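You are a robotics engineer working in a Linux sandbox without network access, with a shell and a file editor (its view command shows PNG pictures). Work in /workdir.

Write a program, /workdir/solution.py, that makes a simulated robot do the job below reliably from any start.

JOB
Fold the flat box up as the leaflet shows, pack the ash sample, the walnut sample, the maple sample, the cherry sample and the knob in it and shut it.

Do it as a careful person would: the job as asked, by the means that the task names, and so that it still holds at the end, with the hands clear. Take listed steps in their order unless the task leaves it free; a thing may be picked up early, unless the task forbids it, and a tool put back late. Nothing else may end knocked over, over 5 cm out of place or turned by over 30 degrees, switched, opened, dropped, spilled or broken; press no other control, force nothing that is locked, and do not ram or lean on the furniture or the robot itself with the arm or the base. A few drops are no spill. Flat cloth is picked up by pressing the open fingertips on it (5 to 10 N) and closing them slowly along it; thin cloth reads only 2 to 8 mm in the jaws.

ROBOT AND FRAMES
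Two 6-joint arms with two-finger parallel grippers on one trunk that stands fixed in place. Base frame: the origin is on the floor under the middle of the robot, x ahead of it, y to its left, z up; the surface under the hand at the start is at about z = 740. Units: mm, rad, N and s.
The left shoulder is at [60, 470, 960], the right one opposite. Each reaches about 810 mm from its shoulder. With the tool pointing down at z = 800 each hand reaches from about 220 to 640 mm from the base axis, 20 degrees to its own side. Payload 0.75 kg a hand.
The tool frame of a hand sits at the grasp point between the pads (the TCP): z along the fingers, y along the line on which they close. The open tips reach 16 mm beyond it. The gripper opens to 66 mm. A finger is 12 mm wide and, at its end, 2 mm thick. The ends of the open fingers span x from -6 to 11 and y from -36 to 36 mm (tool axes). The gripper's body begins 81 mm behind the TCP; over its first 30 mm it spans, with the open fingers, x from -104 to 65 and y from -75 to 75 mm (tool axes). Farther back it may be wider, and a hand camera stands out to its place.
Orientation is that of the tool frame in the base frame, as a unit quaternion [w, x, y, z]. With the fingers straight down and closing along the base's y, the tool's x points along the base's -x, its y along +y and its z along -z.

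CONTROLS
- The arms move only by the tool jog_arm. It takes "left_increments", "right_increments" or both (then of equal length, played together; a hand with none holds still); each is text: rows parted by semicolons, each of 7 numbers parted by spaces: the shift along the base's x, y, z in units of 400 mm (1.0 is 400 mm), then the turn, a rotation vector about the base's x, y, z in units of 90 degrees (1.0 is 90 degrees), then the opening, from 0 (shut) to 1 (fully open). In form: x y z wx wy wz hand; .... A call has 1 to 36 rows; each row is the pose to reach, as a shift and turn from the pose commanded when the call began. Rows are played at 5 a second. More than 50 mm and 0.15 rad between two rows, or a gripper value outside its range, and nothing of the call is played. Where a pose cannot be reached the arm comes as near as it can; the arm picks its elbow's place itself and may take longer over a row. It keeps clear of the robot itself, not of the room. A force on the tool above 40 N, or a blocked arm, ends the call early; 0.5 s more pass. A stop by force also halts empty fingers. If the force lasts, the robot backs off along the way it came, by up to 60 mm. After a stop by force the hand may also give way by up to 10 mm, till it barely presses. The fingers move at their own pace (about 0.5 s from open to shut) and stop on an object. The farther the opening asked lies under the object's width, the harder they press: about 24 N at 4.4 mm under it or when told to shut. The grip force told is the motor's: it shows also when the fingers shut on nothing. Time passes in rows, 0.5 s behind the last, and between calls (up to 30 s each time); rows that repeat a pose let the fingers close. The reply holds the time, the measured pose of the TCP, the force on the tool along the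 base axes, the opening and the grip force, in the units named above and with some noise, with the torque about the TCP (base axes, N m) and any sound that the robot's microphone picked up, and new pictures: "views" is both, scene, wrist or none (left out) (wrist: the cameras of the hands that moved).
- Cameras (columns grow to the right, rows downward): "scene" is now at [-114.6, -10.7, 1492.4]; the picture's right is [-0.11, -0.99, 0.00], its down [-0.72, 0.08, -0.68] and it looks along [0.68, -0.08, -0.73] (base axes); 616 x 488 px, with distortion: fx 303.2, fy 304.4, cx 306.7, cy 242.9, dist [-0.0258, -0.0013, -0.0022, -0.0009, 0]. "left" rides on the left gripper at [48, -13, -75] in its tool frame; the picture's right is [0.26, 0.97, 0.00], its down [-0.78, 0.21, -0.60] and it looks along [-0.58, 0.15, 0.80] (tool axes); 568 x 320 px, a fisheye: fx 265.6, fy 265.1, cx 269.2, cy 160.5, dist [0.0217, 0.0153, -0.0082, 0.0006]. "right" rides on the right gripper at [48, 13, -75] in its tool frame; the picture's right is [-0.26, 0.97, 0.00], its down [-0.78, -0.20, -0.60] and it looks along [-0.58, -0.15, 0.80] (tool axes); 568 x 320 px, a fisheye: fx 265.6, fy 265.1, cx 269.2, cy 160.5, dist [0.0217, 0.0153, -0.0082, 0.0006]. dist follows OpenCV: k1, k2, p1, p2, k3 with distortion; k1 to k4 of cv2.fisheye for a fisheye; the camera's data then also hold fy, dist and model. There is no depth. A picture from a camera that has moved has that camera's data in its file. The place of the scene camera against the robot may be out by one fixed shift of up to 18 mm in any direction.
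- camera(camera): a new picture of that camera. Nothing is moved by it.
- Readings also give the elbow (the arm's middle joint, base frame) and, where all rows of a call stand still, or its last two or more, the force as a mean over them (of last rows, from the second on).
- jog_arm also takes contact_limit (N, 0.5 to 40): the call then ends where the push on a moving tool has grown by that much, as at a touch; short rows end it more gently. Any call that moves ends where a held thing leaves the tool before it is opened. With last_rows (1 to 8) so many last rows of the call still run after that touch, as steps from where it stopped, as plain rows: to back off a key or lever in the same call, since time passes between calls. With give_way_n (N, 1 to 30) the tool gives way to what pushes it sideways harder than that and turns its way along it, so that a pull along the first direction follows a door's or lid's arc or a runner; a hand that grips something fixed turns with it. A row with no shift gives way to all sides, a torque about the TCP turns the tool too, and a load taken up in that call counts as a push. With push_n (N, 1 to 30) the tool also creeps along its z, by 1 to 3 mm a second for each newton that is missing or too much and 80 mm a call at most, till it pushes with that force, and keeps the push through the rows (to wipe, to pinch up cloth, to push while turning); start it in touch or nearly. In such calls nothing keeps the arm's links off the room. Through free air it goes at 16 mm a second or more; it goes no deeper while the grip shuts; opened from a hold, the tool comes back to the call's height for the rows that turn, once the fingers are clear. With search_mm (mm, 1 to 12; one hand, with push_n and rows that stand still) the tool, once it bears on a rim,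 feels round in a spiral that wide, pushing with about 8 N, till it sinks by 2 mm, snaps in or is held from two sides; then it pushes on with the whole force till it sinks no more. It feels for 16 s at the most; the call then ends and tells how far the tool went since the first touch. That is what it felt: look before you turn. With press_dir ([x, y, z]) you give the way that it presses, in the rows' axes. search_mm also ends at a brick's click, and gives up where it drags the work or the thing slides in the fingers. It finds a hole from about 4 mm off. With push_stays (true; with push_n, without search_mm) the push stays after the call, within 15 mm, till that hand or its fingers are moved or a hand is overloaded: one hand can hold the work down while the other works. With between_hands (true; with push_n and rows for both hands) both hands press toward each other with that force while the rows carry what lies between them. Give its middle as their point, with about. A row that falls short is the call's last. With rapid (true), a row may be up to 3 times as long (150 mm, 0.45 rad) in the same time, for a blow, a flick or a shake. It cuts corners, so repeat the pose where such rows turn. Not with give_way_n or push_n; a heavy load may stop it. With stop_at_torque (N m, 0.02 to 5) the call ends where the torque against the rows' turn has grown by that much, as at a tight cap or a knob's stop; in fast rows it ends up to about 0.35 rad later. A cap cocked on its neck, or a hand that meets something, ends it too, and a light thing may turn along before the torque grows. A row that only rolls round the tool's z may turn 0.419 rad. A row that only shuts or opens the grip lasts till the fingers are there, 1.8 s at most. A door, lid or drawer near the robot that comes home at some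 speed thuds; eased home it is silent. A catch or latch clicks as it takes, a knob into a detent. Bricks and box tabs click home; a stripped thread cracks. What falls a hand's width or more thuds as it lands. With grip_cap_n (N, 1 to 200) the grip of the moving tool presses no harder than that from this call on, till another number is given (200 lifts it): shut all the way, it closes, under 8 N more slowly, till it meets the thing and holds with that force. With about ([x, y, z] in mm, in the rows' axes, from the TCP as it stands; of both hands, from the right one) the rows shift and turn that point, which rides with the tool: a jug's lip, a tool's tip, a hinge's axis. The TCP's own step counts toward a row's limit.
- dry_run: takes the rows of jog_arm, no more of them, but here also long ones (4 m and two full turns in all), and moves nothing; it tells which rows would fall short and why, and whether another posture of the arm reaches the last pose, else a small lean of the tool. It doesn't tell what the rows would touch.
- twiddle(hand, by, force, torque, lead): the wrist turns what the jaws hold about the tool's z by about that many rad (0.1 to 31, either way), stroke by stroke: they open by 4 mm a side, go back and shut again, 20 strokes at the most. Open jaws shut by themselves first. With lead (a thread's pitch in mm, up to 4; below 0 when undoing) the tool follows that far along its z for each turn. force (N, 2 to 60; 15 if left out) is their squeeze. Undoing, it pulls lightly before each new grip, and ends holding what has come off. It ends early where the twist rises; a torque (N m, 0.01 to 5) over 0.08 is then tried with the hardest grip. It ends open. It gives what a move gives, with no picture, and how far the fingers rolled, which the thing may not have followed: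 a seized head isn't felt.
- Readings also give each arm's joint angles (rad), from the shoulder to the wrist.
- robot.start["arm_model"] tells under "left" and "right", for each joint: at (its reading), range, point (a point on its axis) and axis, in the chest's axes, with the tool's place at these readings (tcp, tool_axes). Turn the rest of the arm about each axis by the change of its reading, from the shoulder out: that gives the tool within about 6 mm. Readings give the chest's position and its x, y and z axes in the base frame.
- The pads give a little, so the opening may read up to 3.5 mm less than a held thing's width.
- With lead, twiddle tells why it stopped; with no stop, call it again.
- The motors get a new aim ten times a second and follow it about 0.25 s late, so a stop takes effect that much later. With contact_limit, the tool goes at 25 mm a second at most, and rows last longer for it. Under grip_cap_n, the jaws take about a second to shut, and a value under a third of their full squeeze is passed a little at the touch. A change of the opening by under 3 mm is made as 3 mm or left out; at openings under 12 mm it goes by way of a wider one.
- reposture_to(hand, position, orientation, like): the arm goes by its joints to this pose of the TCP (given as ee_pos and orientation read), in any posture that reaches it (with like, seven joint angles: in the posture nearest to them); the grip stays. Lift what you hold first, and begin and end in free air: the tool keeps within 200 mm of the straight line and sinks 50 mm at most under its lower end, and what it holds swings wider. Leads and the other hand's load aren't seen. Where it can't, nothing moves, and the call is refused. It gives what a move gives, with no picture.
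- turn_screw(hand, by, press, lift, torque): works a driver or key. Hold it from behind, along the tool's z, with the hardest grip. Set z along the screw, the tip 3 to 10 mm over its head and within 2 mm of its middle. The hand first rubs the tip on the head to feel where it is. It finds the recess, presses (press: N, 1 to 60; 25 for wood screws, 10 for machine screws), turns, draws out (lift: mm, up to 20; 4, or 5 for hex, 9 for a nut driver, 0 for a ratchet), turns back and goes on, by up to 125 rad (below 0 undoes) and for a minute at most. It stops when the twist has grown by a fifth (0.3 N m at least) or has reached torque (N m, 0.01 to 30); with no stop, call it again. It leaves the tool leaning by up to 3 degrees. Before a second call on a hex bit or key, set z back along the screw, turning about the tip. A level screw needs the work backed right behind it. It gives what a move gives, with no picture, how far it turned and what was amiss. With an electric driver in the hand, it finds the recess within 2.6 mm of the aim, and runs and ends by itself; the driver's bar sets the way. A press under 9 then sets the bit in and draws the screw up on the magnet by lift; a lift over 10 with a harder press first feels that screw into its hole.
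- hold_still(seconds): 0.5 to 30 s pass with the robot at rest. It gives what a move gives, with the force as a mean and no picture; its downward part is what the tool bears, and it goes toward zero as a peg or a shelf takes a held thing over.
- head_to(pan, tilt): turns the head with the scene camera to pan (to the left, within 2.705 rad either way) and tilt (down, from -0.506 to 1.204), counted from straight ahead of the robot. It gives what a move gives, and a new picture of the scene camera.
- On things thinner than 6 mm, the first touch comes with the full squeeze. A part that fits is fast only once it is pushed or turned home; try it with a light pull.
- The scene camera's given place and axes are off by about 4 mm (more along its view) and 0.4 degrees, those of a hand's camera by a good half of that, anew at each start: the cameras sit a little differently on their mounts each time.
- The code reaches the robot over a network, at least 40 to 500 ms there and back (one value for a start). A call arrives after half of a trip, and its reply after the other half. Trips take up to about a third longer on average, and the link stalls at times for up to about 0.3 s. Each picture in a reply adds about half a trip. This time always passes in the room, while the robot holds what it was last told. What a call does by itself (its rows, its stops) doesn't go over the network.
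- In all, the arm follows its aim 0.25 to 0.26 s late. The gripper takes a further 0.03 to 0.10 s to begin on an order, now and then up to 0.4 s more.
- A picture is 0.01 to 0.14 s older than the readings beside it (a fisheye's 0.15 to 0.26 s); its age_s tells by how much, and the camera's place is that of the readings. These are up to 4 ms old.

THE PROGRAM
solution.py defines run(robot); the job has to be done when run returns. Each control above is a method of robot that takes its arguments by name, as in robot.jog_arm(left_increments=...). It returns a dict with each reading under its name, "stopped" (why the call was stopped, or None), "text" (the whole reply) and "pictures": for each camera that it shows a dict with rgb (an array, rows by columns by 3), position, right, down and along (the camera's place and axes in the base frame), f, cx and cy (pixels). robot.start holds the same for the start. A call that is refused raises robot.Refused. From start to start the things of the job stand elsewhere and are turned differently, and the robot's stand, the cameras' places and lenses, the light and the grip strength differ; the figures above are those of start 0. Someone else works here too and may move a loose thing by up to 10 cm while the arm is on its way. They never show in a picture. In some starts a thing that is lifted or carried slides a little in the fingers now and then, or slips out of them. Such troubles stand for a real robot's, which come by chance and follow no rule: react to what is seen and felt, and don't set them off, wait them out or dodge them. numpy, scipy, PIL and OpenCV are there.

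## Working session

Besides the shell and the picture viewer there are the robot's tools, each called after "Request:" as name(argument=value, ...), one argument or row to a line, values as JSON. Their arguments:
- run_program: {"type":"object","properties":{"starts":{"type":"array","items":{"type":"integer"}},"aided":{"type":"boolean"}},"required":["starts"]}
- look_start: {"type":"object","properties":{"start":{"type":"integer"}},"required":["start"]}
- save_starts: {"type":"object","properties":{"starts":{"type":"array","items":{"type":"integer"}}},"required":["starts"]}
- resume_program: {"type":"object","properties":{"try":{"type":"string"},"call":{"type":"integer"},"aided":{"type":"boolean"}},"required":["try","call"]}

Start 0 reads:
time: 0.0
left_ee_pos: [272.2, 97.1, 1053.6]
left_orientation: [-0.005, 0.002, 1.0, 0.01]
left_contact_force: [0.3, 0.0, 0.4]
left_ft_torque: [0.02, 0.04, 0.04]
left_finger_gap: 66.0
left_finger_force: 0.1
left_joint angles: [1.052, 0.258, 0.0, 1.251, 0.002, 1.655, 1.049]
left_elbow: [126.2, 353.1, 1235.2]
right_ee_pos: [309.3, -171.7, 1063.6]
right_orientation: [-0.008, -0.003, 1.0, -0.007]
right_contact_force: [-0.5, -0.7, 0.5]
right_ft_torque: [0.04, -0.01, 0.02]
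right_finger_gap: 66.0
right_finger_force: 0.1
right_joint angles: [0.873, 0.112, 0.0, 1.419, 0.003, 1.632, 0.867]
right_elbow: [120.0, -398.9, 1251.1]
chest position: [-0.1, -0.2, 960.0]
chest axes: [[1.0, 0.0004, 0.0], [-0.0004, 1.0, 0.0], [0.0, 0.0, 1.0]]
head pan, tilt: [-0.115, 0.817]
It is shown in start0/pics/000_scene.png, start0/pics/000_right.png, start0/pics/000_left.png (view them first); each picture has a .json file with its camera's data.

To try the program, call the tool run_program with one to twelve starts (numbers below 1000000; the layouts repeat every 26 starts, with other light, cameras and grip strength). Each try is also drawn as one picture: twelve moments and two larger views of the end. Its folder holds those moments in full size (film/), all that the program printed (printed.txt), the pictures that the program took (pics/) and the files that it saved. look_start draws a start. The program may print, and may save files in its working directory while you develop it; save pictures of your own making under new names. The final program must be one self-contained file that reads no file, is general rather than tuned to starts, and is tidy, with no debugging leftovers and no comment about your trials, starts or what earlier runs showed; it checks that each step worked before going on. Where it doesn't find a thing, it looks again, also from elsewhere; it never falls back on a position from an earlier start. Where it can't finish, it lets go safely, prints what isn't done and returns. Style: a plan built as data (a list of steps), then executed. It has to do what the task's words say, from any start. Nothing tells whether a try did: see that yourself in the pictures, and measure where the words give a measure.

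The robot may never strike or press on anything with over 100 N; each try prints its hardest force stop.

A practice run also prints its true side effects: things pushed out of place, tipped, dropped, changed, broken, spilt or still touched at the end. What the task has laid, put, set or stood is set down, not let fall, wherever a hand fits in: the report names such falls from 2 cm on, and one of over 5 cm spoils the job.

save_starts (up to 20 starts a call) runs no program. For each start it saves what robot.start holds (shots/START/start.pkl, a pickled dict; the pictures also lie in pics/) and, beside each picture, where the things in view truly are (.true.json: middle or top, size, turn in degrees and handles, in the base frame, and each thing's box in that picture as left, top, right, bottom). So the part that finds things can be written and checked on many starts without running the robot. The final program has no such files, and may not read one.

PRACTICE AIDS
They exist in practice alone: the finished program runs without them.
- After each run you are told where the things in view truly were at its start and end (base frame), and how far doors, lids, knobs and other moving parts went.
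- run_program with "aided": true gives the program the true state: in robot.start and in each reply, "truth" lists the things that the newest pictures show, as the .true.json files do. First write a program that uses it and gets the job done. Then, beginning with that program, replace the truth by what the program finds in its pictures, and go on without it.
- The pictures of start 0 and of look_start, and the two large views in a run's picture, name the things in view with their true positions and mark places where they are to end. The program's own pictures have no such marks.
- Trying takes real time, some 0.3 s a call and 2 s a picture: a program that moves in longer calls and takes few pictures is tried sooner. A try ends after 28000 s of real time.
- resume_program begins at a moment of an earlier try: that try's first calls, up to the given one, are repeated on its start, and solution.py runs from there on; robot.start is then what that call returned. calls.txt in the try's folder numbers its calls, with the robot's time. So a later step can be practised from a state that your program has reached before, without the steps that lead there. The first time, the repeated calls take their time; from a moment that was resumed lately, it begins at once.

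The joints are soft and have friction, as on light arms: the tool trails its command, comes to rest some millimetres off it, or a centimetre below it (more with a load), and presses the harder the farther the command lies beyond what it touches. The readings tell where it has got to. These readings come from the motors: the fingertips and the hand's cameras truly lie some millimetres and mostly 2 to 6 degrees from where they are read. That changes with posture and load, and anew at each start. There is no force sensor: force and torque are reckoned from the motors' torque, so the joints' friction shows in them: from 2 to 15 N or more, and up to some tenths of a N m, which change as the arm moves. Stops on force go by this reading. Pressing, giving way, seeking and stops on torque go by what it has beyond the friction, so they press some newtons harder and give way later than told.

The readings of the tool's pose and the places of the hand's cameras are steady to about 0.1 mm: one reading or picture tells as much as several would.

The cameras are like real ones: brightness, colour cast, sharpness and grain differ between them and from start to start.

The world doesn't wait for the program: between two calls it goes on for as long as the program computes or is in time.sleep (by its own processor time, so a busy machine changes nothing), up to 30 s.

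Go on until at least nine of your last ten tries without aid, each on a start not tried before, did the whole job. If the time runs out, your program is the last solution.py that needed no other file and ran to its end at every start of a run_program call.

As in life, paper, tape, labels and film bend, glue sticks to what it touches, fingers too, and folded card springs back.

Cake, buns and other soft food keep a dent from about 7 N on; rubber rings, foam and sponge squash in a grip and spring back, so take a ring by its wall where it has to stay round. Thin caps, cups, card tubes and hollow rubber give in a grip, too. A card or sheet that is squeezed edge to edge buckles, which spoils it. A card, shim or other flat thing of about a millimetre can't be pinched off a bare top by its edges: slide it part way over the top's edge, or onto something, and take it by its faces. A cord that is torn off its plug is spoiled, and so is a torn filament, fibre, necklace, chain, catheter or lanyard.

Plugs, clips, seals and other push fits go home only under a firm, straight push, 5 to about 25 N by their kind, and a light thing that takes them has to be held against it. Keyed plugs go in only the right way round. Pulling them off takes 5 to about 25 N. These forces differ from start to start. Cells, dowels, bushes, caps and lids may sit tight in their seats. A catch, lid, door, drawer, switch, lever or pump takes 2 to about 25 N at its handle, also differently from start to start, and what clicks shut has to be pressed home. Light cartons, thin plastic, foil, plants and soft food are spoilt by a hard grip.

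```bash
cd /workdir; ls -laR . | head -60; cat start0/pics/*.json; nproc; free -g; python3 -V; pip list 2>/dev/null
```

```text
.:
total 16
drwxr-xr-x  4 agent agent 4096 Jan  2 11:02 .
drwxr-xr-x 22 root  root  4096 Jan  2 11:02 ..
drwxr-xr-x  2 agent agent 4096 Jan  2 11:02 pics
drwxr-xr-x  3 agent agent 4096 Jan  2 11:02 start0

./pics:
total 8
drwxr-xr-x 2 agent agent 4096 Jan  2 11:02 .
drwxr-xr-x 4 agent agent 4096 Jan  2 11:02 ..

./start0:
total 12
drwxr-xr-x 3 agent agent 4096 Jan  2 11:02 .
drwxr-xr-x 4 agent agent 4096 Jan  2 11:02 ..
drwxr-xr-x 2 agent agent 4096 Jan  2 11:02 pics

./start0/pics:
total 932
drwxr-xr-x 2 agent agent   4096 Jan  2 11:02 .
drwxr-xr-x 3 agent agent   4096 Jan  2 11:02 ..
-rw-r--r-- 1 agent agent    270 Jan  1  1970 000_left.json
-rw-r--r-- 1 agent agent 238270 Jan  1  1970 000_left.png
-rw-r--r-- 1 agent agent    274 Jan  1  1970 000_right.json
-rw-r--r-- 1 agent agent 293993 Jan  1  1970 000_right.png
-rw-r--r-- 1 agent agent    277 Jan  1  1970 000_scene.json
-rw-r--r-- 1 agent agent 396442 Jan  1  1970 000_scene.png
{"position": [225.4, 83.8, 1129.2], "right": [-0.2526, 0.9674, 0.0212], "down": [0.7826, 0.1913, 0.5924], "along": [0.569, 0.1663, -0.8054], "f": 265.6, "cx": 269.2, "cy": 160.5, "fy": 265.1, "dist": [0.0217, 0.0153, -0.0082, 0.0006], "model": "fisheye", "age_s": 0.253}{"position": [263.4, -158.7, 1138.8], "right": [0.2508, 0.9679, -0.0176], "down": [0.7853, -0.1928, 0.5883], "along": [0.566, -0.1614, -0.8085], "f": 265.6, "cx": 269.2, "cy": 160.5, "fy": 265.1, "dist": [0.0217, 0.0153, -0.0082, 0.0006], "model": "fisheye", "age_s": 0.197}{"position": [-114.6, -10.7, 1492.4], "right": [-0.114, -0.9935, 0.0], "down": [-0.7245, 0.0832, -0.6842], "along": [0.6798, -0.078, -0.7293], "f": 303.2, "cx": 306.7, "cy": 242.9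, "fy": 304.4, "dist": [-0.0258, -0.0013, -0.0022, -0.0009, 0], "model": "radial", "age_s": 0.025}2
               total        used        free      shared  buff/cache   available
Mem:               3           0           3           0           0           3
Swap:              0           0           0
Python 3.13.15
```

View /workdir/start0/pics/000_scene.png

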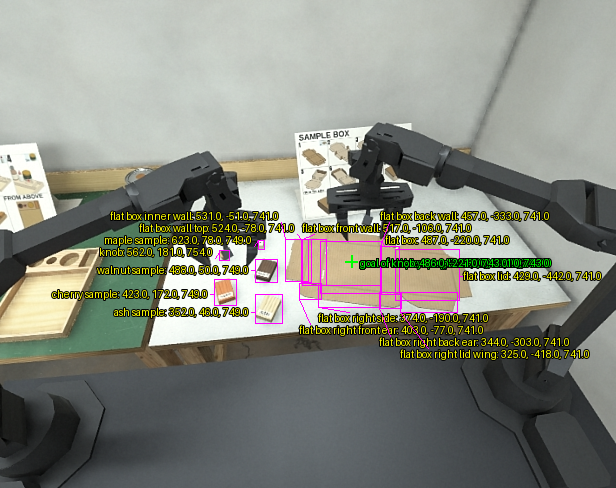

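View /workdir/start0/pics/000_right.png

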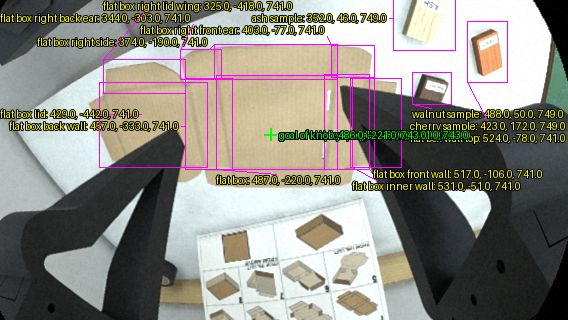

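View /workdir/start0/pics/000_left.png

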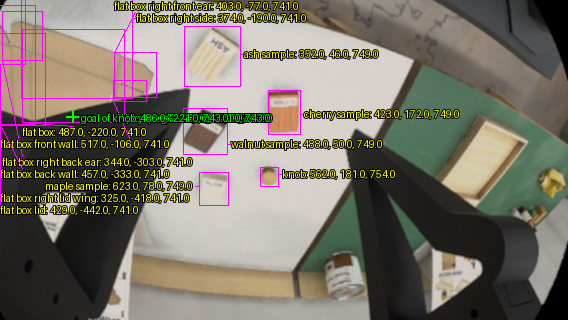

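Request:
save_starts(
  starts=[0,1,2,3,4,5,6,7,8,9,10,11,12],
)

```text
shots/0: start.pkl, pics/000_scene.true.json, pics/000_right.true.json, pics/000_left.true.json
shots/1: start.pkl, pics/000_scene.true.json, pics/000_right.true.json, pics/000_left.true.json
shots/2: start.pkl, pics/000_scene.true.json, pics/000_right.true.json, pics/000_left.true.json
shots/3: start.pkl, pics/000_scene.true.json, pics/000_right.true.json, pics/000_left.true.json
shots/4: start.pkl, pics/000_scene.true.json, pics/000_right.true.json, pics/000_left.true.json
shots/5: start.pkl, pics/000_scene.true.json, pics/000_right.true.json, pics/000_left.true.json
shots/6: start.pkl, pics/000_scene.true.json, pics/000_right.true.json, pics/000_left.true.json
shots/7: start.pkl, pics/000_scene.true.json, pics/000_right.true.json, pics/000_left.true.json
shots/8: start.pkl, pics/000_scene.true.json, pics/000_right.true.json, pics/000_left.true.json
shots/9: start.pkl, pics/000_scene.true.json, pics/000_right.true.json, pics/000_left.true.json
shots/10: start.pkl, pics/000_scene.true.json, pics/000_right.true.json, pics/000_left.true.json
shots/11: start.pkl, pics/000_scene.true.json, pics/000_right.true.json, pics/000_left.true.json
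shots/12: start.pkl, pics/000_scene.true.json, pics/000_right.true.json, pics/000_left.true.json
```

```bash
cd /workdir; ls -R shots/0; cat shots/0/pics/000_scene.true.json; echo; python3 -c "
import pickle
d=pickle.load(open('shots/0/start.pkl','rb'))
for k,v in d.items():
    if k=='pictures':
        for c,p in v.items(): print(c,{a:(b if a!='rgb' else b.shape) for a,b in p.items()})
    else: print(k,repr(v))
"; python3 -c "import cv2,scipy,numpy;print(cv2.__version__,scipy.__version__,numpy.__version__)"
```

```text
shots/0:
pics
start.pkl

shots/0/pics:
000_left.json
000_left.png
000_left.true.json
000_right.json
000_right.png
000_right.true.json
000_scene.json
000_scene.png
000_scene.true.json
{"time_s": 0.0, "things": [{"name": "flat box", "centre": [487.0, -220.0, 741.0], "size": [183.0, 183.0, 3.0], "yaw": 165.0, "tilt": 0, "foot_top_z": [740.0, 743.0], "box": [320, 241, 381, 293]}, {"name": "ash sample", "centre": [352.0, 46.0, 749.0], "size": [48.0, 70.0, 18.0], "yaw": -116.0, "tilt": 0, "foot_top_z": [740.0, 758.0], "box": [255, 294, 282, 323]}, {"name": "flat box inside", "top": [486.0, -221.0, 743.0], "size": [156.0, 146.0], "yaw": 165.0}, {"name": "walnut sample", "centre": [488.0, 50.0, 749.0], "size": [48.0, 70.0, 18.0], "yaw": -113.0, "tilt": 0, "foot_top_z": [740.0, 758.0], "box": [255, 259, 277, 282]}, {"name": "maple sample", "centre": [623.0, 78.0, 749.0], "size": [48.0, 70.0, 18.0], "yaw": -93.0, "tilt": 0, "foot_top_z": [740.0, 758.0], "box": [258, 240, 264, 249]}, {"name": "cherry sample", "centre": [423.0, 172.0, 749.0], "size": [48.0, 70.0, 18.0], "yaw": -74.0, "tilt": 0, "foot_top_z": [740.0, 758.0], "box": [214, 279, 236, 305]}, {"name": "knob", "centre": [562.0, 181.0, 754.0], "size": [34.0, 34.0, 27.0], "yaw": -76.0, "tilt": 0, "foot_top_z":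 [740.0, 767.0], "box": [219, 250, 229, 260]}, {"name": "flat box right side", "centre": [374.0, -190.0, 741.0], "moves": "turns", "axis": [0.25, 0.97, 0.0], "pivot": [398.0, -197.0, 741.0], "now": 0.0, "shut_open": [90.0, 0.0], "box": [318, 285, 380, 307]}, {"name": "flat box right front ear", "centre": [403.0, -77.0, 741.0], "handles": [[413.0, -56.0, 741.0]], "moves": "turns", "axis": [0.97, -0.25, 0.0], "pivot": [395.0, -105.0, 741.0], "now": -0.0, "shut_open": [90.0, 0.0], "box": [299, 283, 321, 299]}, {"name": "flat box right back ear", "centre": [344.0, -303.0, 741.0], "handles": [[343.0, -325.0, 741.0]], "moves": "turns", "axis": [-0.97, 0.25, 0.0], "pivot": [351.0, -275.0, 741.0], "now": 0.0, "shut_open": [90.0, 0.0], "box": [379, 292, 401, 308]}, {"name": "flat box front wall", "centre": [517.0, -106.0, 741.0], "moves": "turns", "axis": [0.97, -0.25, 0.0], "pivot": [510.0, -131.0, 741.0], "now": -0.0, "shut_open": [90.0, 0.0], "box": [302, 239, 326, 285]}, {"name": "flat box back wall", "centre": [457.0, -333.0, 741.0], "moves": "turns", "axis": [-0.97, 0.25, 0.0], "pivot": [464.0, -308.0, 741.0], "now": -0.0, "shut_open": [90.0, 0.0], "box": [380, 246, 399, 294]}, {"name": "flat box wall top", "centre": [524.0, -78.0, 741.0], "moves": "turns", "axis": [0.97, -0.25, 0.0], "pivot": [523.0, -82.0, 741.0], "now": -0.0, "shut_open": [90.0, 0.0], "box": [301, 239, 311, 282]}, {"name": "flat box right lid wing", "centre": [325.0, -418.0, 741.0], "handles": [[307.0, -425.0, 741.0]], "moves": "turns", "axis": [0.25, 0.97, 0.0], "pivot": [345.0, -420.0, 741.0], "now": 0.0, "shut_open": [90.0, 0.0], "box": [400, 292, 457, 312]}, {"name": "flat box inner wall", "centre": [531.0, -51.0, 741.0], "handles": [[535.0, -34.0, 741.0]], "moves": "turns", "axis": [0.97, -0.25, 0.0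], "pivot": [525.0, -75.0, 741.0], "now": -0.0, "shut_open": [90.0, 0.0], "box": [285, 239, 308, 281]}, {"name": "flat box lid", "centre": [429.0, -442.0, 741.0], "moves": "turns", "axis": [-0.97, 0.25, 0.0], "pivot": [451.0, -358.0, 741.0], "now": 0.0, "shut_open": [90.0, 0.0], "box": [395, 249, 459, 300]}]}
stopped None
text 'time: 0.0\nleft_ee_pos: [272.2, 97.1, 1053.6]\nleft_orientation: [-0.005, 0.002, 1.0, 0.01]\nleft_contact_force: [0.3, 0.0, 0.4]\nleft_ft_torque: [0.02, 0.04, 0.04]\nleft_finger_gap: 66.0\nleft_finger_force: 0.1\nleft_joint angles: [1.052, 0.258, 0.0, 1.251, 0.002, 1.655, 1.049]\nleft_elbow: [126.2, 353.1, 1235.2]\nright_ee_pos: [309.3, -171.7, 1063.6]\nright_orientation: [-0.008, -0.003, 1.0, -0.007]\nright_contact_force: [-0.5, -0.7, 0.5]\nright_ft_torque: [0.04, -0.01, 0.02]\nright_finger_gap: 66.0\nright_finger_force: 0.1\nright_joint angles: [0.873, 0.112, 0.0, 1.419, 0.003, 1.632, 0.867]\nright_elbow: [120.0, -398.9, 1251.1]\nchest position: [-0.1, -0.2, 960.0]\nchest axes: [[1.0, 0.0004, 0.0], [-0.0004, 1.0, 0.0], [0.0, 0.0, 1.0]]\nhead pan, tilt: [-0.115, 0.817]'
time 0.0
left_ee_pos [272.2, 97.1, 1053.6]
left_orientation [-0.005, 0.002, 1.0, 0.01]
left_contact_force [0.3, 0.0, 0.4]
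left_ft_torque [0.02, 0.04, 0.04]
left_finger_gap 66.0
left_finger_force 0.1
left_joint angles [1.052, 0.258, 0.0, 1.251, 0.002, 1.655, 1.049]
left_elbow [126.2, 353.1, 1235.2]
right_ee_pos [309.3, -171.7, 1063.6]
right_orientation [-0.008, -0.003, 1.0, -0.007]
right_contact_force [-0.5, -0.7, 0.5]
right_ft_torque [0.04, -0.01, 0.02]
right_finger_gap 66.0
right_finger_force 0.1
right_joint angles [0.873, 0.112, 0.0, 1.419, 0.003, 1.632, 0.867]
right_elbow [120.0, -398.9, 1251.1]
chest position [-0.1, -0.2, 960.0]
chest axes [[1.0, 0.0004, 0.0], [-0.0004, 1.0, 0.0], [0.0, 0.0, 1.0]]
head pan, tilt [-0.115, 0.817]
scene {'position': array([-114.6,  -10.7, 1492.4]), 'right': array([-0.114 , -0.9935,  0.    ]), 'down': array([-0.7245,  0.0832, -0.6842]), 'along': array([ 0.6798, -0.078 , -0.7293]), 'f': 303.2, 'cx': 306.7, 'cy': 242.9, 'fy': 304.4, 'dist': array([-0.0258, -0.0013, -0.0022, -0.0009,  0.    ]), 'model': 'radial', 'age_s': 0.025, 'rgb': (488, 616, 3)}
right {'position': array([ 263.4, -158.7, 1138.8]), 'right': array([ 0.2508,  0.9679, -0.0176]), 'down': array([ 0.7853, -0.1928,  0.5883]), 'along': array([ 0.566 , -0.1614, -0.8085]), 'f': 265.6, 'cx': 269.2, 'cy': 160.5, 'fy': 265.1, 'dist': array([ 0.0217,  0.0153, -0.0082,  0.0006]), 'model': 'fisheye', 'age_s': 0.197, 'rgb': (320, 568, 3)}
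left {'position': array([ 225.4,   83.8, 1129.2]), 'right': array([-0.2526,  0.9674,  0.0212]), 'down': array([0.7826, 0.1913, 0.5924]), 'along': array([ 0.569 ,  0.1663, -0.8054]), 'f': 265.6, 'cx': 269.2, 'cy': 160.5, 'fy': 265.1, 'dist': array([ 0.0217,  0.0153, -0.0082,  0.0006]), 'model': 'fisheye', 'age_s': 0.253, 'rgb': (320, 568, 3)}
arm_model {'left': {'at': [1.05296, 0.25831, 0.0, 1.25088, 0.00122, 1.65457, 1.04912], 'range': [[-3.05433, 3.05433], [-1.81514, 1.22173], [0.0, 0.0], [0.03491, 3.10669], [-3.05433, 3.05433], [-1.8326, 2.19911], [-3.05433, 3.05433]], 'point': [[60.0, 470.0, -48.1], [60.0, 470.0, 0.0], [60.0, 470.0, 0.0], [126.4, 353.4, 274.8], [225.2, 179.9, 287.1], [274.7, 93.2, 293.3], [273.4, 95.2, 188.6]], 'axis': [[0.0, 0.0, -1.0], [0.8689, 0.495, 0.0], [0.0, 0.0, 0.0], [0.8689, 0.495, 0.0], [-0.4941, 0.8672, -0.0615], [0.8689, 0.4949, -0.0012], [0.0121, -0.0187, 0.9998]], 'slides': [False, False, False, False, False, False, False], 'tcp': [272.3, 97.0, 93.6], 'tool_axes': [[-0.9999, 0.0031, 0.0113], [0.0033, 0.9998, 0.0186], [-0.0113, 0.0187, -0.9998]]}, 'right': {'at': [0.87319, 0.11257, 0.0, 1.41825, 0.00279, 1.63223, 0.86708], 'range': [[-3.05433, 3.05433], [-1.81514, 1.22173], [0.0, 0.0], [0.03491, 3.10669], [-3.05433, 3.05433], [-1.8326, 2.19911], [-3.05433, 3.05433]], 'point': [[60.0, -470.0, -48.0], [60.0, -470.0, 0.0], [60.0, -470.0, 0.0], [119.6, -398.8, 291.4], [248.0, -245.7, 299.4], [312.2, -169.1, 303.4], [310.6, -170.7, 198.7]], 'axis': [[0.0, 0.0, 1.0], [-0.7663, 0.6424, 0.0], [0.0, 0.0, 0.0], [-0.7663, 0.6424, 0.0], [0.6419, 0.7657, 0.04], [-0.7664, 0.6423, 0.0027], [-0.0158, -0.0147, -0.9998]], 'slides': [False, False, False, False, False, False, False], 'tcp': [309.1, -172.1, 103.7], 'tool_axes': [[-0.9999, -0.0053, 0.0151], [-0.0055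, 0.9999, -0.0146], [-0.0151, -0.0147, -0.9998]]}}
4.12.0 1.16.1 2.3.5
```

Request:
save_starts(
  starts=[13,14,15,16,17,18,19,20,21,22,23,24,25],
)

```text
shots/13: start.pkl, pics/000_scene.true.json, pics/000_right.true.json, pics/000_left.true.json
shots/14: start.pkl, pics/000_scene.true.json, pics/000_right.true.json, pics/000_left.true.json
shots/15: start.pkl, pics/000_scene.true.json, pics/000_right.true.json, pics/000_left.true.json
shots/16: start.pkl, pics/000_scene.true.json, pics/000_right.true.json, pics/000_left.true.json
shots/17: start.pkl, pics/000_scene.true.json, pics/000_right.true.json, pics/000_left.true.json
shots/18: start.pkl, pics/000_scene.true.json, pics/000_right.true.json, pics/000_left.true.json
shots/19: start.pkl, pics/000_scene.true.json, pics/000_right.true.json, pics/000_left.true.json
shots/20: start.pkl, pics/000_scene.true.json, pics/000_right.true.json, pics/000_left.true.json
shots/21: start.pkl, pics/000_scene.true.json, pics/000_right.true.json, pics/000_left.true.json
shots/22: start.pkl, pics/000_scene.true.json, pics/000_right.true.json, pics/000_left.true.json
shots/23: start.pkl, pics/000_scene.true.json, pics/000_right.true.json, pics/000_left.true.json
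shots/24: start.pkl, pics/000_scene.true.json, pics/000_right.true.json, pics/000_left.true.json
shots/25: start.pkl, pics/000_scene.true.json, pics/000_right.true.json, pics/000_left.true.json
```

```bash
cd /workdir; cat > ov.py <<'E'
import json,pickle,numpy as np,cv2
for s in range(26):
    th={}
    for c in ['scene','left','right']:
        for t in json.load(open(f'shots/{s}/pics/000_{c}.true.json'))['things']: th[t['name']]=t
    d=pickle.load(open(f'shots/{s}/start.pkl','rb'))
    b=th['flat box']; i=th.get('flat box inside',{})
    print(s,'box',b['centre'],b['size'],b['yaw'],'in',i.get('size'),'|',' '.join(f"{n.split()[0]}{th[n]['centre'][:2]}{th[n]['yaw']:.0f}" if n in th else n+'?' for n in ['ash sample','walnut sample','maple sample','cherry sample','knob']))
    print('     ',[ (n,t.get('size')) for n,t in th.items() if not n.startswith('flat box ')])
ims=[cv2.imread(f'shots/{s}/pics/000_scene.png')[90:400] for s in range(26)]
ims.append(ims[0]*0)
for k in range(3):
    cv2.imwrite(f'/tmp/m{k}.png',np.vstack([np.hstack(ims[k*9+r*3:k*9+r*3+3]) for r in range(3)]))
E
python3 ov.py
```

```text
0 box [487.0, -220.0, 741.0] [183.0, 183.0, 3.0] 165.0 in [156.0, 146.0] | ash[352.0, 46.0]-116 walnut[488.0, 50.0]-113 maple[623.0, 78.0]-93 cherry[423.0, 172.0]-74 knob[562.0, 181.0]-76
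      [('flat box', [183.0, 183.0, 3.0]), ('ash sample', [48.0, 70.0, 18.0]), ('walnut sample', [48.0, 70.0, 18.0]), ('maple sample', [48.0, 70.0, 18.0]), ('cherry sample', [48.0, 70.0, 18.0]), ('knob', [34.0, 34.0, 27.0])]
1 box [387.0, -221.0, 741.0] [183.0, 183.0, 3.0] 170.0 in [156.0, 146.0] | ash[346.0, 66.0]-91 walnut[445.0, 63.0]-68 maple[600.0, 85.0]-103 cherry[393.0, 185.0]-124 knob[558.0, 172.0]-58
      [('flat box', [183.0, 183.0, 3.0]), ('ash sample', [48.0, 70.0, 18.0]), ('walnut sample', [48.0, 70.0, 18.0]), ('maple sample', [48.0, 70.0, 18.0]), ('cherry sample', [48.0, 70.0, 18.0]), ('knob', [34.0, 34.0, 27.0])]
2 box [428.0, -236.0, 741.0] [183.0, 183.0, 3.0] -174.0 in [156.0, 146.0] | ash[310.0, 25.0]-95 walnut[407.0, 33.0]-83 maple[550.0, 11.0]-78 cherry[403.0, 141.0]-96 knob[543.0, 102.0]-83
      [('flat box', [183.0, 183.0, 3.0]), ('ash sample', [48.0, 70.0, 18.0]), ('walnut sample', [48.0, 70.0, 18.0]), ('maple sample', [48.0, 70.0, 18.0]), ('cherry sample', [48.0, 70.0, 18.0]), ('knob', [34.0, 34.0, 27.0])]
3 box [401.0, -197.0, 741.0] [183.0, 183.0, 3.0] 171.0 in [156.0, 146.0] | ash[341.0, 65.0]-78 walnut[474.0, 66.0]-88 maple[572.0, 39.0]-123 cherry[439.0, 189.0]-123 knob[536.0, 127.0]-94
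      [('flat box', [183.0, 183.0, 3.0]), ('ash sample', [48.0, 70.0, 18.0]), ('walnut sample', [48.0, 70.0, 18.0]), ('maple sample', [48.0, 70.0, 18.0]), ('cherry sample', [48.0, 70.0, 18.0]), ('knob', [34.0, 34.0, 27.0])]
4 box [370.0, -217.0, 741.0] [183.0, 183.0, 3.0] -169.0 in [156.0, 146.0] | ash[303.0, 40.0]-65 walnut[502.0, 39.0]-88 maple[534.0, -44.0]-77 cherry[352.0, 131.0]-88 knob[544.0, 158.0]-87
      [('flat box', [183.0, 183.0, 3.0]), ('ash sample', [48.0, 70.0, 18.0]), ('walnut sample', [48.0, 70.0, 18.0]), ('maple sample', [48.0, 70.0, 18.0]), ('cherry sample', [48.0, 70.0, 18.0]), ('knob', [34.0, 34.0, 27.0])]
5 box [391.0, -219.0, 741.0] [183.0, 183.0, 3.0] 151.0 in [156.0, 146.0] | ash[309.0, 2.0]-69 walnut[409.0, 50.0]-97 maple[551.0, -8.0]-126 cherry[414.0, 144.0]-70 knob[558.0, 159.0]-91
      [('flat box', [183.0, 183.0, 3.0]), ('ash sample', [48.0, 70.0, 18.0]), ('walnut sample', [48.0, 70.0, 18.0]), ('maple sample', [48.0, 70.0, 18.0]), ('cherry sample', [48.0, 70.0, 18.0]), ('knob', [34.0, 34.0, 27.0])]
6 box [463.0, -248.0, 741.0] [183.0, 183.0, 3.0] 175.0 in [156.0, 146.0] | ash[326.0, 55.0]-123 walnut[449.0, 28.0]-87 maple[595.0, 63.0]-57 cherry[360.0, 154.0]-115 knob[524.0, 143.0]-57
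      [('flat box', [183.0, 183.0, 3.0]), ('ash sample', [48.0, 70.0, 18.0]), ('walnut sample', [48.0, 70.0, 18.0]), ('maple sample', [48.0, 70.0, 18.0]), ('cherry sample', [48.0, 70.0, 18.0]), ('knob', [34.0, 34.0, 27.0])]
7 box [393.0, -171.0, 741.0] [183.0, 183.0, 3.0] -159.0 in [156.0, 146.0] | ash[307.0, 120.0]-89 walnut[440.0, 120.0]-90 maple[543.0, 63.0]-109 cherry[380.0, 211.0]-80 knob[553.0, 140.0]-112
      [('flat box', [183.0, 183.0, 3.0]), ('ash sample', [48.0, 70.0, 18.0]), ('walnut sample', [48.0, 70.0, 18.0]), ('maple sample', [48.0, 70.0, 18.0]), ('cherry sample', [48.0, 70.0, 18.0]), ('knob', [34.0, 34.0, 27.0])]
8 box [376.0, -233.0, 741.0] [183.0, 183.0, 3.0] -166.0 in [156.0, 146.0] | ash[301.0, 11.0]-78 walnut[440.0, 32.0]-87 maple[582.0, 37.0]-114 cherry[416.0, 185.0]-131 knob[579.0, 131.0]-78
      [('flat box', [183.0, 183.0, 3.0]), ('ash sample', [48.0, 70.0, 18.0]), ('walnut sample', [48.0, 70.0, 18.0]), ('maple sample', [48.0, 70.0, 18.0]), ('cherry sample', [48.0, 70.0, 18.0]), ('knob', [34.0, 34.0, 27.0])]
9 box [494.0, -245.0, 741.0] [183.0, 183.0, 3.0] -180.0 in [156.0, 146.0] | ash[323.0, -44.0]-89 walnut[398.0, 72.0]-98 maple[594.0, 54.0]-108 cherry[496.0, 56.0]-106 knob[545.0, 160.0]-99
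      [('flat box', [183.0, 183.0, 3.0]), ('ash sample', [48.0, 70.0, 18.0]), ('walnut sample', [48.0, 70.0, 18.0]), ('maple sample', [48.0, 70.0, 18.0]), ('cherry sample', [48.0, 70.0, 18.0]), ('knob', [34.0, 34.0, 27.0])]
10 box [457.0, -195.0, 741.0] [183.0, 183.0, 3.0] -171.0 in [156.0, 146.0] | ash[361.0, 59.0]-106 walnut[455.0, 60.0]-94 maple[547.0, 54.0]-88 cherry[338.0, 142.0]-86 knob[513.0, 137.0]-116
      [('flat box', [183.0, 183.0, 3.0]), ('ash sample', [48.0, 70.0, 18.0]), ('walnut sample', [48.0, 70.0, 18.0]), ('maple sample', [48.0, 70.0, 18.0]), ('cherry sample', [48.0, 70.0, 18.0]), ('knob', [34.0, 34.0, 27.0])]
11 box [399.0, -221.0, 741.0] [183.0, 183.0, 3.0] -165.0 in [156.0, 146.0] | ash[344.0, 25.0]-72 walnut[473.0, 40.0]-68 maple[582.0, 18.0]-113 cherry[357.0, 139.0]-109 knob[569.0, 122.0]-53
      [('flat box', [183.0, 183.0, 3.0]), ('ash sample', [48.0, 70.0, 18.0]), ('walnut sample', [48.0, 70.0, 18.0]), ('maple sample', [48.0, 70.0, 18.0]), ('cherry sample', [48.0, 70.0, 18.0]), ('knob', [34.0, 34.0, 27.0])]
12 box [429.0, -241.0, 741.0] [183.0, 183.0, 3.0] -172.0 in [156.0, 146.0] | ash[332.0, 71.0]-96 walnut[492.0, 65.0]-83 maple[575.0, -30.0]-90 cherry[443.0, 161.0]-76 knob[601.0, 134.0]-80
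      [('flat box', [183.0, 183.0, 3.0]), ('ash sample', [48.0, 70.0, 18.0]), ('walnut sample', [48.0, 70.0, 18.0]), ('maple sample', [48.0, 70.0, 18.0]), ('cherry sample', [48.0, 70.0, 18.0]), ('knob', [34.0, 34.0, 27.0])]
13 box [464.0, -244.0, 741.0] [183.0, 183.0, 3.0] 147.0 in [156.0, 146.0] | ash[346.0, -19.0]-108 walnut[407.0, 69.0]-97 maple[581.0, 42.0]-53 cherry[389.0, 181.0]-66 knob[485.0, 59.0]-72
      [('flat box', [183.0, 183.0, 3.0]), ('ash sample', [48.0, 70.0, 18.0]), ('walnut sample', [48.0, 70.0, 18.0]), ('maple sample', [48.0, 70.0, 18.0]), ('cherry sample', [48.0, 70.0, 18.0]), ('knob', [34.0, 34.0, 27.0])]
14 box [443.0, -174.0, 741.0] [183.0, 183.0, 3.0] 142.0 in [156.0, 146.0] | ash[380.0, 96.0]-89 walnut[485.0, 74.0]-91 maple[638.0, 95.0]-98 cherry[457.0, 169.0]-83 knob[580.0, 175.0]-56
      [('flat box', [183.0, 183.0, 3.0]), ('ash sample', [48.0, 70.0, 18.0]), ('walnut sample', [48.0, 70.0, 18.0]), ('maple sample', [48.0, 70.0, 18.0]), ('cherry sample', [48.0, 70.0, 18.0]), ('knob', [34.0, 34.0, 27.0])]
15 box [449.0, -235.0, 741.0] [183.0, 183.0, 3.0] -162.0 in [156.0, 146.0] | ash[305.0, 69.0]-88 walnut[470.0, 56.0]-101 maple[572.0, -7.0]-88 cherry[440.0, 164.0]-62 knob[541.0, 160.0]-76
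      [('flat box', [183.0, 183.0, 3.0]), ('ash sample', [48.0, 70.0, 18.0]), ('walnut sample', [48.0, 70.0, 18.0]), ('maple sample', [48.0, 70.0, 18.0]), ('cherry sample', [48.0, 70.0, 18.0]), ('knob', [34.0, 34.0, 27.0])]
16 box [390.0, -216.0, 741.0] [183.0, 183.0, 3.0] 168.0 in [156.0, 146.0] | ash[326.0, 105.0]-74 walnut[449.0, 56.0]-105 maple[565.0, 71.0]-78 cherry[420.0, 154.0]-79 knob[573.0, 163.0]-77
      [('flat box', [183.0, 183.0, 3.0]), ('ash sample', [48.0, 70.0, 18.0]), ('walnut sample', [48.0, 70.0, 18.0]), ('maple sample', [48.0, 70.0, 18.0]), ('cherry sample', [48.0, 70.0, 18.0]), ('knob', [34.0, 34.0, 27.0])]
17 box [347.0, -177.0, 741.0] [183.0, 183.0, 3.0] -178.0 in [156.0, 146.0] | ash[325.0, 96.0]-80 walnut[454.0, 72.0]-92 maple[580.0, -14.0]-92 cherry[439.0, 155.0]-114 knob[561.0, 77.0]-72
      [('flat box', [183.0, 183.0, 3.0]), ('ash sample', [48.0, 70.0, 18.0]), ('walnut sample', [48.0, 70.0, 18.0]), ('maple sample', [48.0, 70.0, 18.0]), ('cherry sample', [48.0, 70.0, 18.0]), ('knob', [34.0, 34.0, 27.0])]
18 box [454.0, -186.0, 741.0] [183.0, 183.0, 3.0] 146.0 in [156.0, 146.0] | ash[361.0, 77.0]-79 walnut[504.0, 67.0]-102 maple[622.0, 73.0]-79 cherry[453.0, 178.0]-112 knob[599.0, 180.0]-113
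      [('flat box', [183.0, 183.0, 3.0]), ('ash sample', [48.0, 70.0, 18.0]), ('walnut sample', [48.0, 70.0, 18.0]), ('maple sample', [48.0, 70.0, 18.0]), ('cherry sample', [48.0, 70.0, 18.0]), ('knob', [34.0, 34.0, 27.0])]
19 box [498.0, -255.0, 741.0] [183.0, 183.0, 3.0] -156.0 in [156.0, 146.0] | ash[307.0, -45.0]-91 walnut[453.0, 15.0]-62 maple[571.0, 35.0]-51 cherry[319.0, 51.0]-97 knob[576.0, 156.0]-91
      [('flat box', [183.0, 183.0, 3.0]), ('ash sample', [48.0, 70.0, 18.0]), ('walnut sample', [48.0, 70.0, 18.0]), ('maple sample', [48.0, 70.0, 18.0]), ('cherry sample', [48.0, 70.0, 18.0]), ('knob', [34.0, 34.0, 27.0])]
20 box [396.0, -220.0, 741.0] [183.0, 183.0, 3.0] 143.0 in [156.0, 146.0] | ash[339.0, 47.0]-113 walnut[509.0, 77.0]-88 maple[607.0, 37.0]-67 cherry[418.0, 181.0]-59 knob[570.0, 158.0]-72
      [('flat box', [183.0, 183.0, 3.0]), ('ash sample', [48.0, 70.0, 18.0]), ('walnut sample', [48.0, 70.0, 18.0]), ('maple sample', [48.0, 70.0, 18.0]), ('cherry sample', [48.0, 70.0, 18.0]), ('knob', [34.0, 34.0, 27.0])]
21 box [431.0, -215.0, 741.0] [183.0, 183.0, 3.0] -179.0 in [156.0, 146.0] | ash[331.0, 35.0]-56 walnut[426.0, 51.0]-94 maple[598.0, 55.0]-74 cherry[415.0, 126.0]-91 knob[515.0, 127.0]-86
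      [('flat box', [183.0, 183.0, 3.0]), ('ash sample', [48.0, 70.0, 18.0]), ('walnut sample', [48.0, 70.0, 18.0]), ('maple sample', [48.0, 70.0, 18.0]), ('cherry sample', [48.0, 70.0, 18.0]), ('knob', [34.0, 34.0, 27.0])]
22 box [382.0, -186.0, 741.0] [183.0, 183.0, 3.0] 171.0 in [156.0, 146.0] | ash[349.0, 65.0]-86 walnut[451.0, 62.0]-117 maple[578.0, 46.0]-114 cherry[382.0, 179.0]-82 knob[551.0, 164.0]-116
      [('flat box', [183.0, 183.0, 3.0]), ('ash sample', [48.0, 70.0, 18.0]), ('walnut sample', [48.0, 70.0, 18.0]), ('maple sample', [48.0, 70.0, 18.0]), ('cherry sample', [48.0, 70.0, 18.0]), ('knob', [34.0, 34.0, 27.0])]
23 box [478.0, -187.0, 741.0] [183.0, 183.0, 3.0] 160.0 in [156.0, 146.0] | ash[406.0, 60.0]-59 walnut[510.0, 64.0]-117 maple[611.0, 61.0]-87 cherry[461.0, 177.0]-69 knob[568.0, 146.0]-109
      [('flat box', [183.0, 183.0, 3.0]), ('ash sample', [48.0, 70.0, 18.0]), ('walnut sample', [48.0, 70.0, 18.0]), ('maple sample', [48.0, 70.0, 18.0]), ('cherry sample', [48.0, 70.0, 18.0]), ('knob', [34.0, 34.0, 27.0])]
24 box [488.0, -236.0, 741.0] [183.0, 183.0, 3.0] -177.0 in [156.0, 146.0] | ash[342.0, 50.0]-97 walnut[476.0, 36.0]-89 maple[596.0, 90.0]-92 cherry[390.0, 139.0]-105 knob[559.0, 10.0]-127
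      [('flat box', [183.0, 183.0, 3.0]), ('ash sample', [48.0, 70.0, 18.0]), ('walnut sample', [48.0, 70.0, 18.0]), ('maple sample', [48.0, 70.0, 18.0]), ('cherry sample', [48.0, 70.0, 18.0]), ('knob', [34.0, 34.0, 27.0])]
25 box [415.0, -182.0, 741.0] [183.0, 183.0, 3.0] 180.0 in [156.0, 146.0] | ash[324.0, 85.0]-94 walnut[437.0, 77.0]-89 maple[585.0, 81.0]-94 cherry[436.0, 165.0]-87 knob[512.0, 120.0]-71
      [('flat box', [183.0, 183.0, 3.0]), ('ash sample', [48.0, 70.0, 18.0]), ('walnut sample', [48.0, 70.0, 18.0]), ('maple sample', [48.0, 70.0, 18.0]), ('cherry sample', [48.0, 70.0, 18.0]), ('knob', [34.0, 34.0, 27.0])]
```

View /tmp/m0.png

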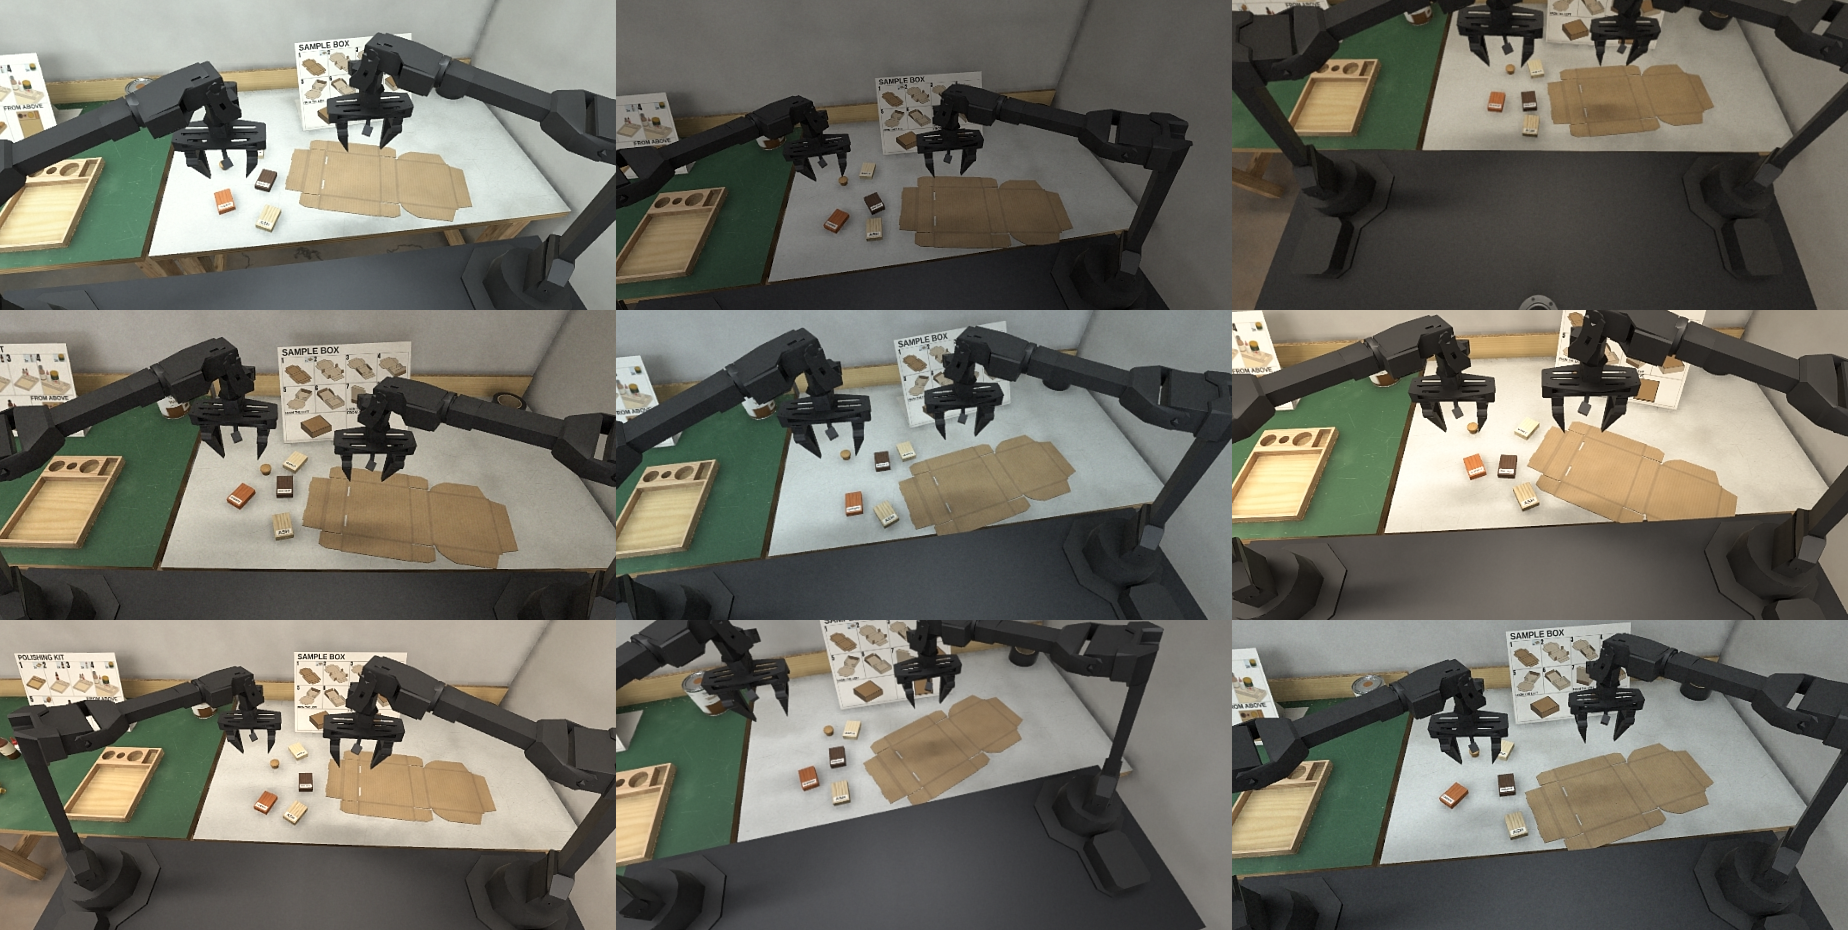

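```bash
cd /workdir; cat > parts.py <<'E'
import json,numpy as np,collections
acc=collections.defaultdict(list)
for s in range(26):
    th={}
    for c in ['scene','left','right']:
        for t in json.load(open(f'shots/{s}/pics/000_{c}.true.json'))['things']: th[t['name']]=t
    b=th['flat box']; c=np.array(b['centre'])
    l=np.array(th['flat box lid']['centre']); f=np.array(th['flat box front wall']['centre'])
    v=(f-l); v/=np.linalg.norm(v); u=np.array([v[1],-v[0],0]); R=np.array([u,v,[0,0,1]])
    for n,t in th.items():
        if n.startswith('flat box '):
            if 'pivot' in t: acc[n].append(np.r_[R@(np.array(t['centre'])-c),R@(np.array(t['pivot'])-c),R@np.array(t['axis']),t['shut_open'],R@(np.array(t['handles'][0])-c) if 'handles' in t else [0,0,0]])
            else: acc[n].append(np.r_[R@(np.array(t['top'])-c)])
np.set_printoptions(precision=1,suppress=True,linewidth=200)
for n,a in acc.items(): print(f'{n:28s}',len(a),np.mean(a,0))
E
python3 parts.py; python3 -c "
import cv2
im=cv2.imread('/workdir/shots/0/pics/000_right.png'); cv2.imwrite('/tmp/a.png',cv2.resize(im[::-1,::-1],None,fx=3,fy=3,interpolation=cv2.INTER_CUBIC))"
```

```text
Traceback (most recent call last):
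  File "/workdir/parts.py", line 8, in <module>
    l=np.array(th['flat box lid']['centre']); f=np.array(th['flat box front wall']['centre'])
               ~~^^^^^^^^^^^^^^^^
KeyError: 'flat box lid'
```

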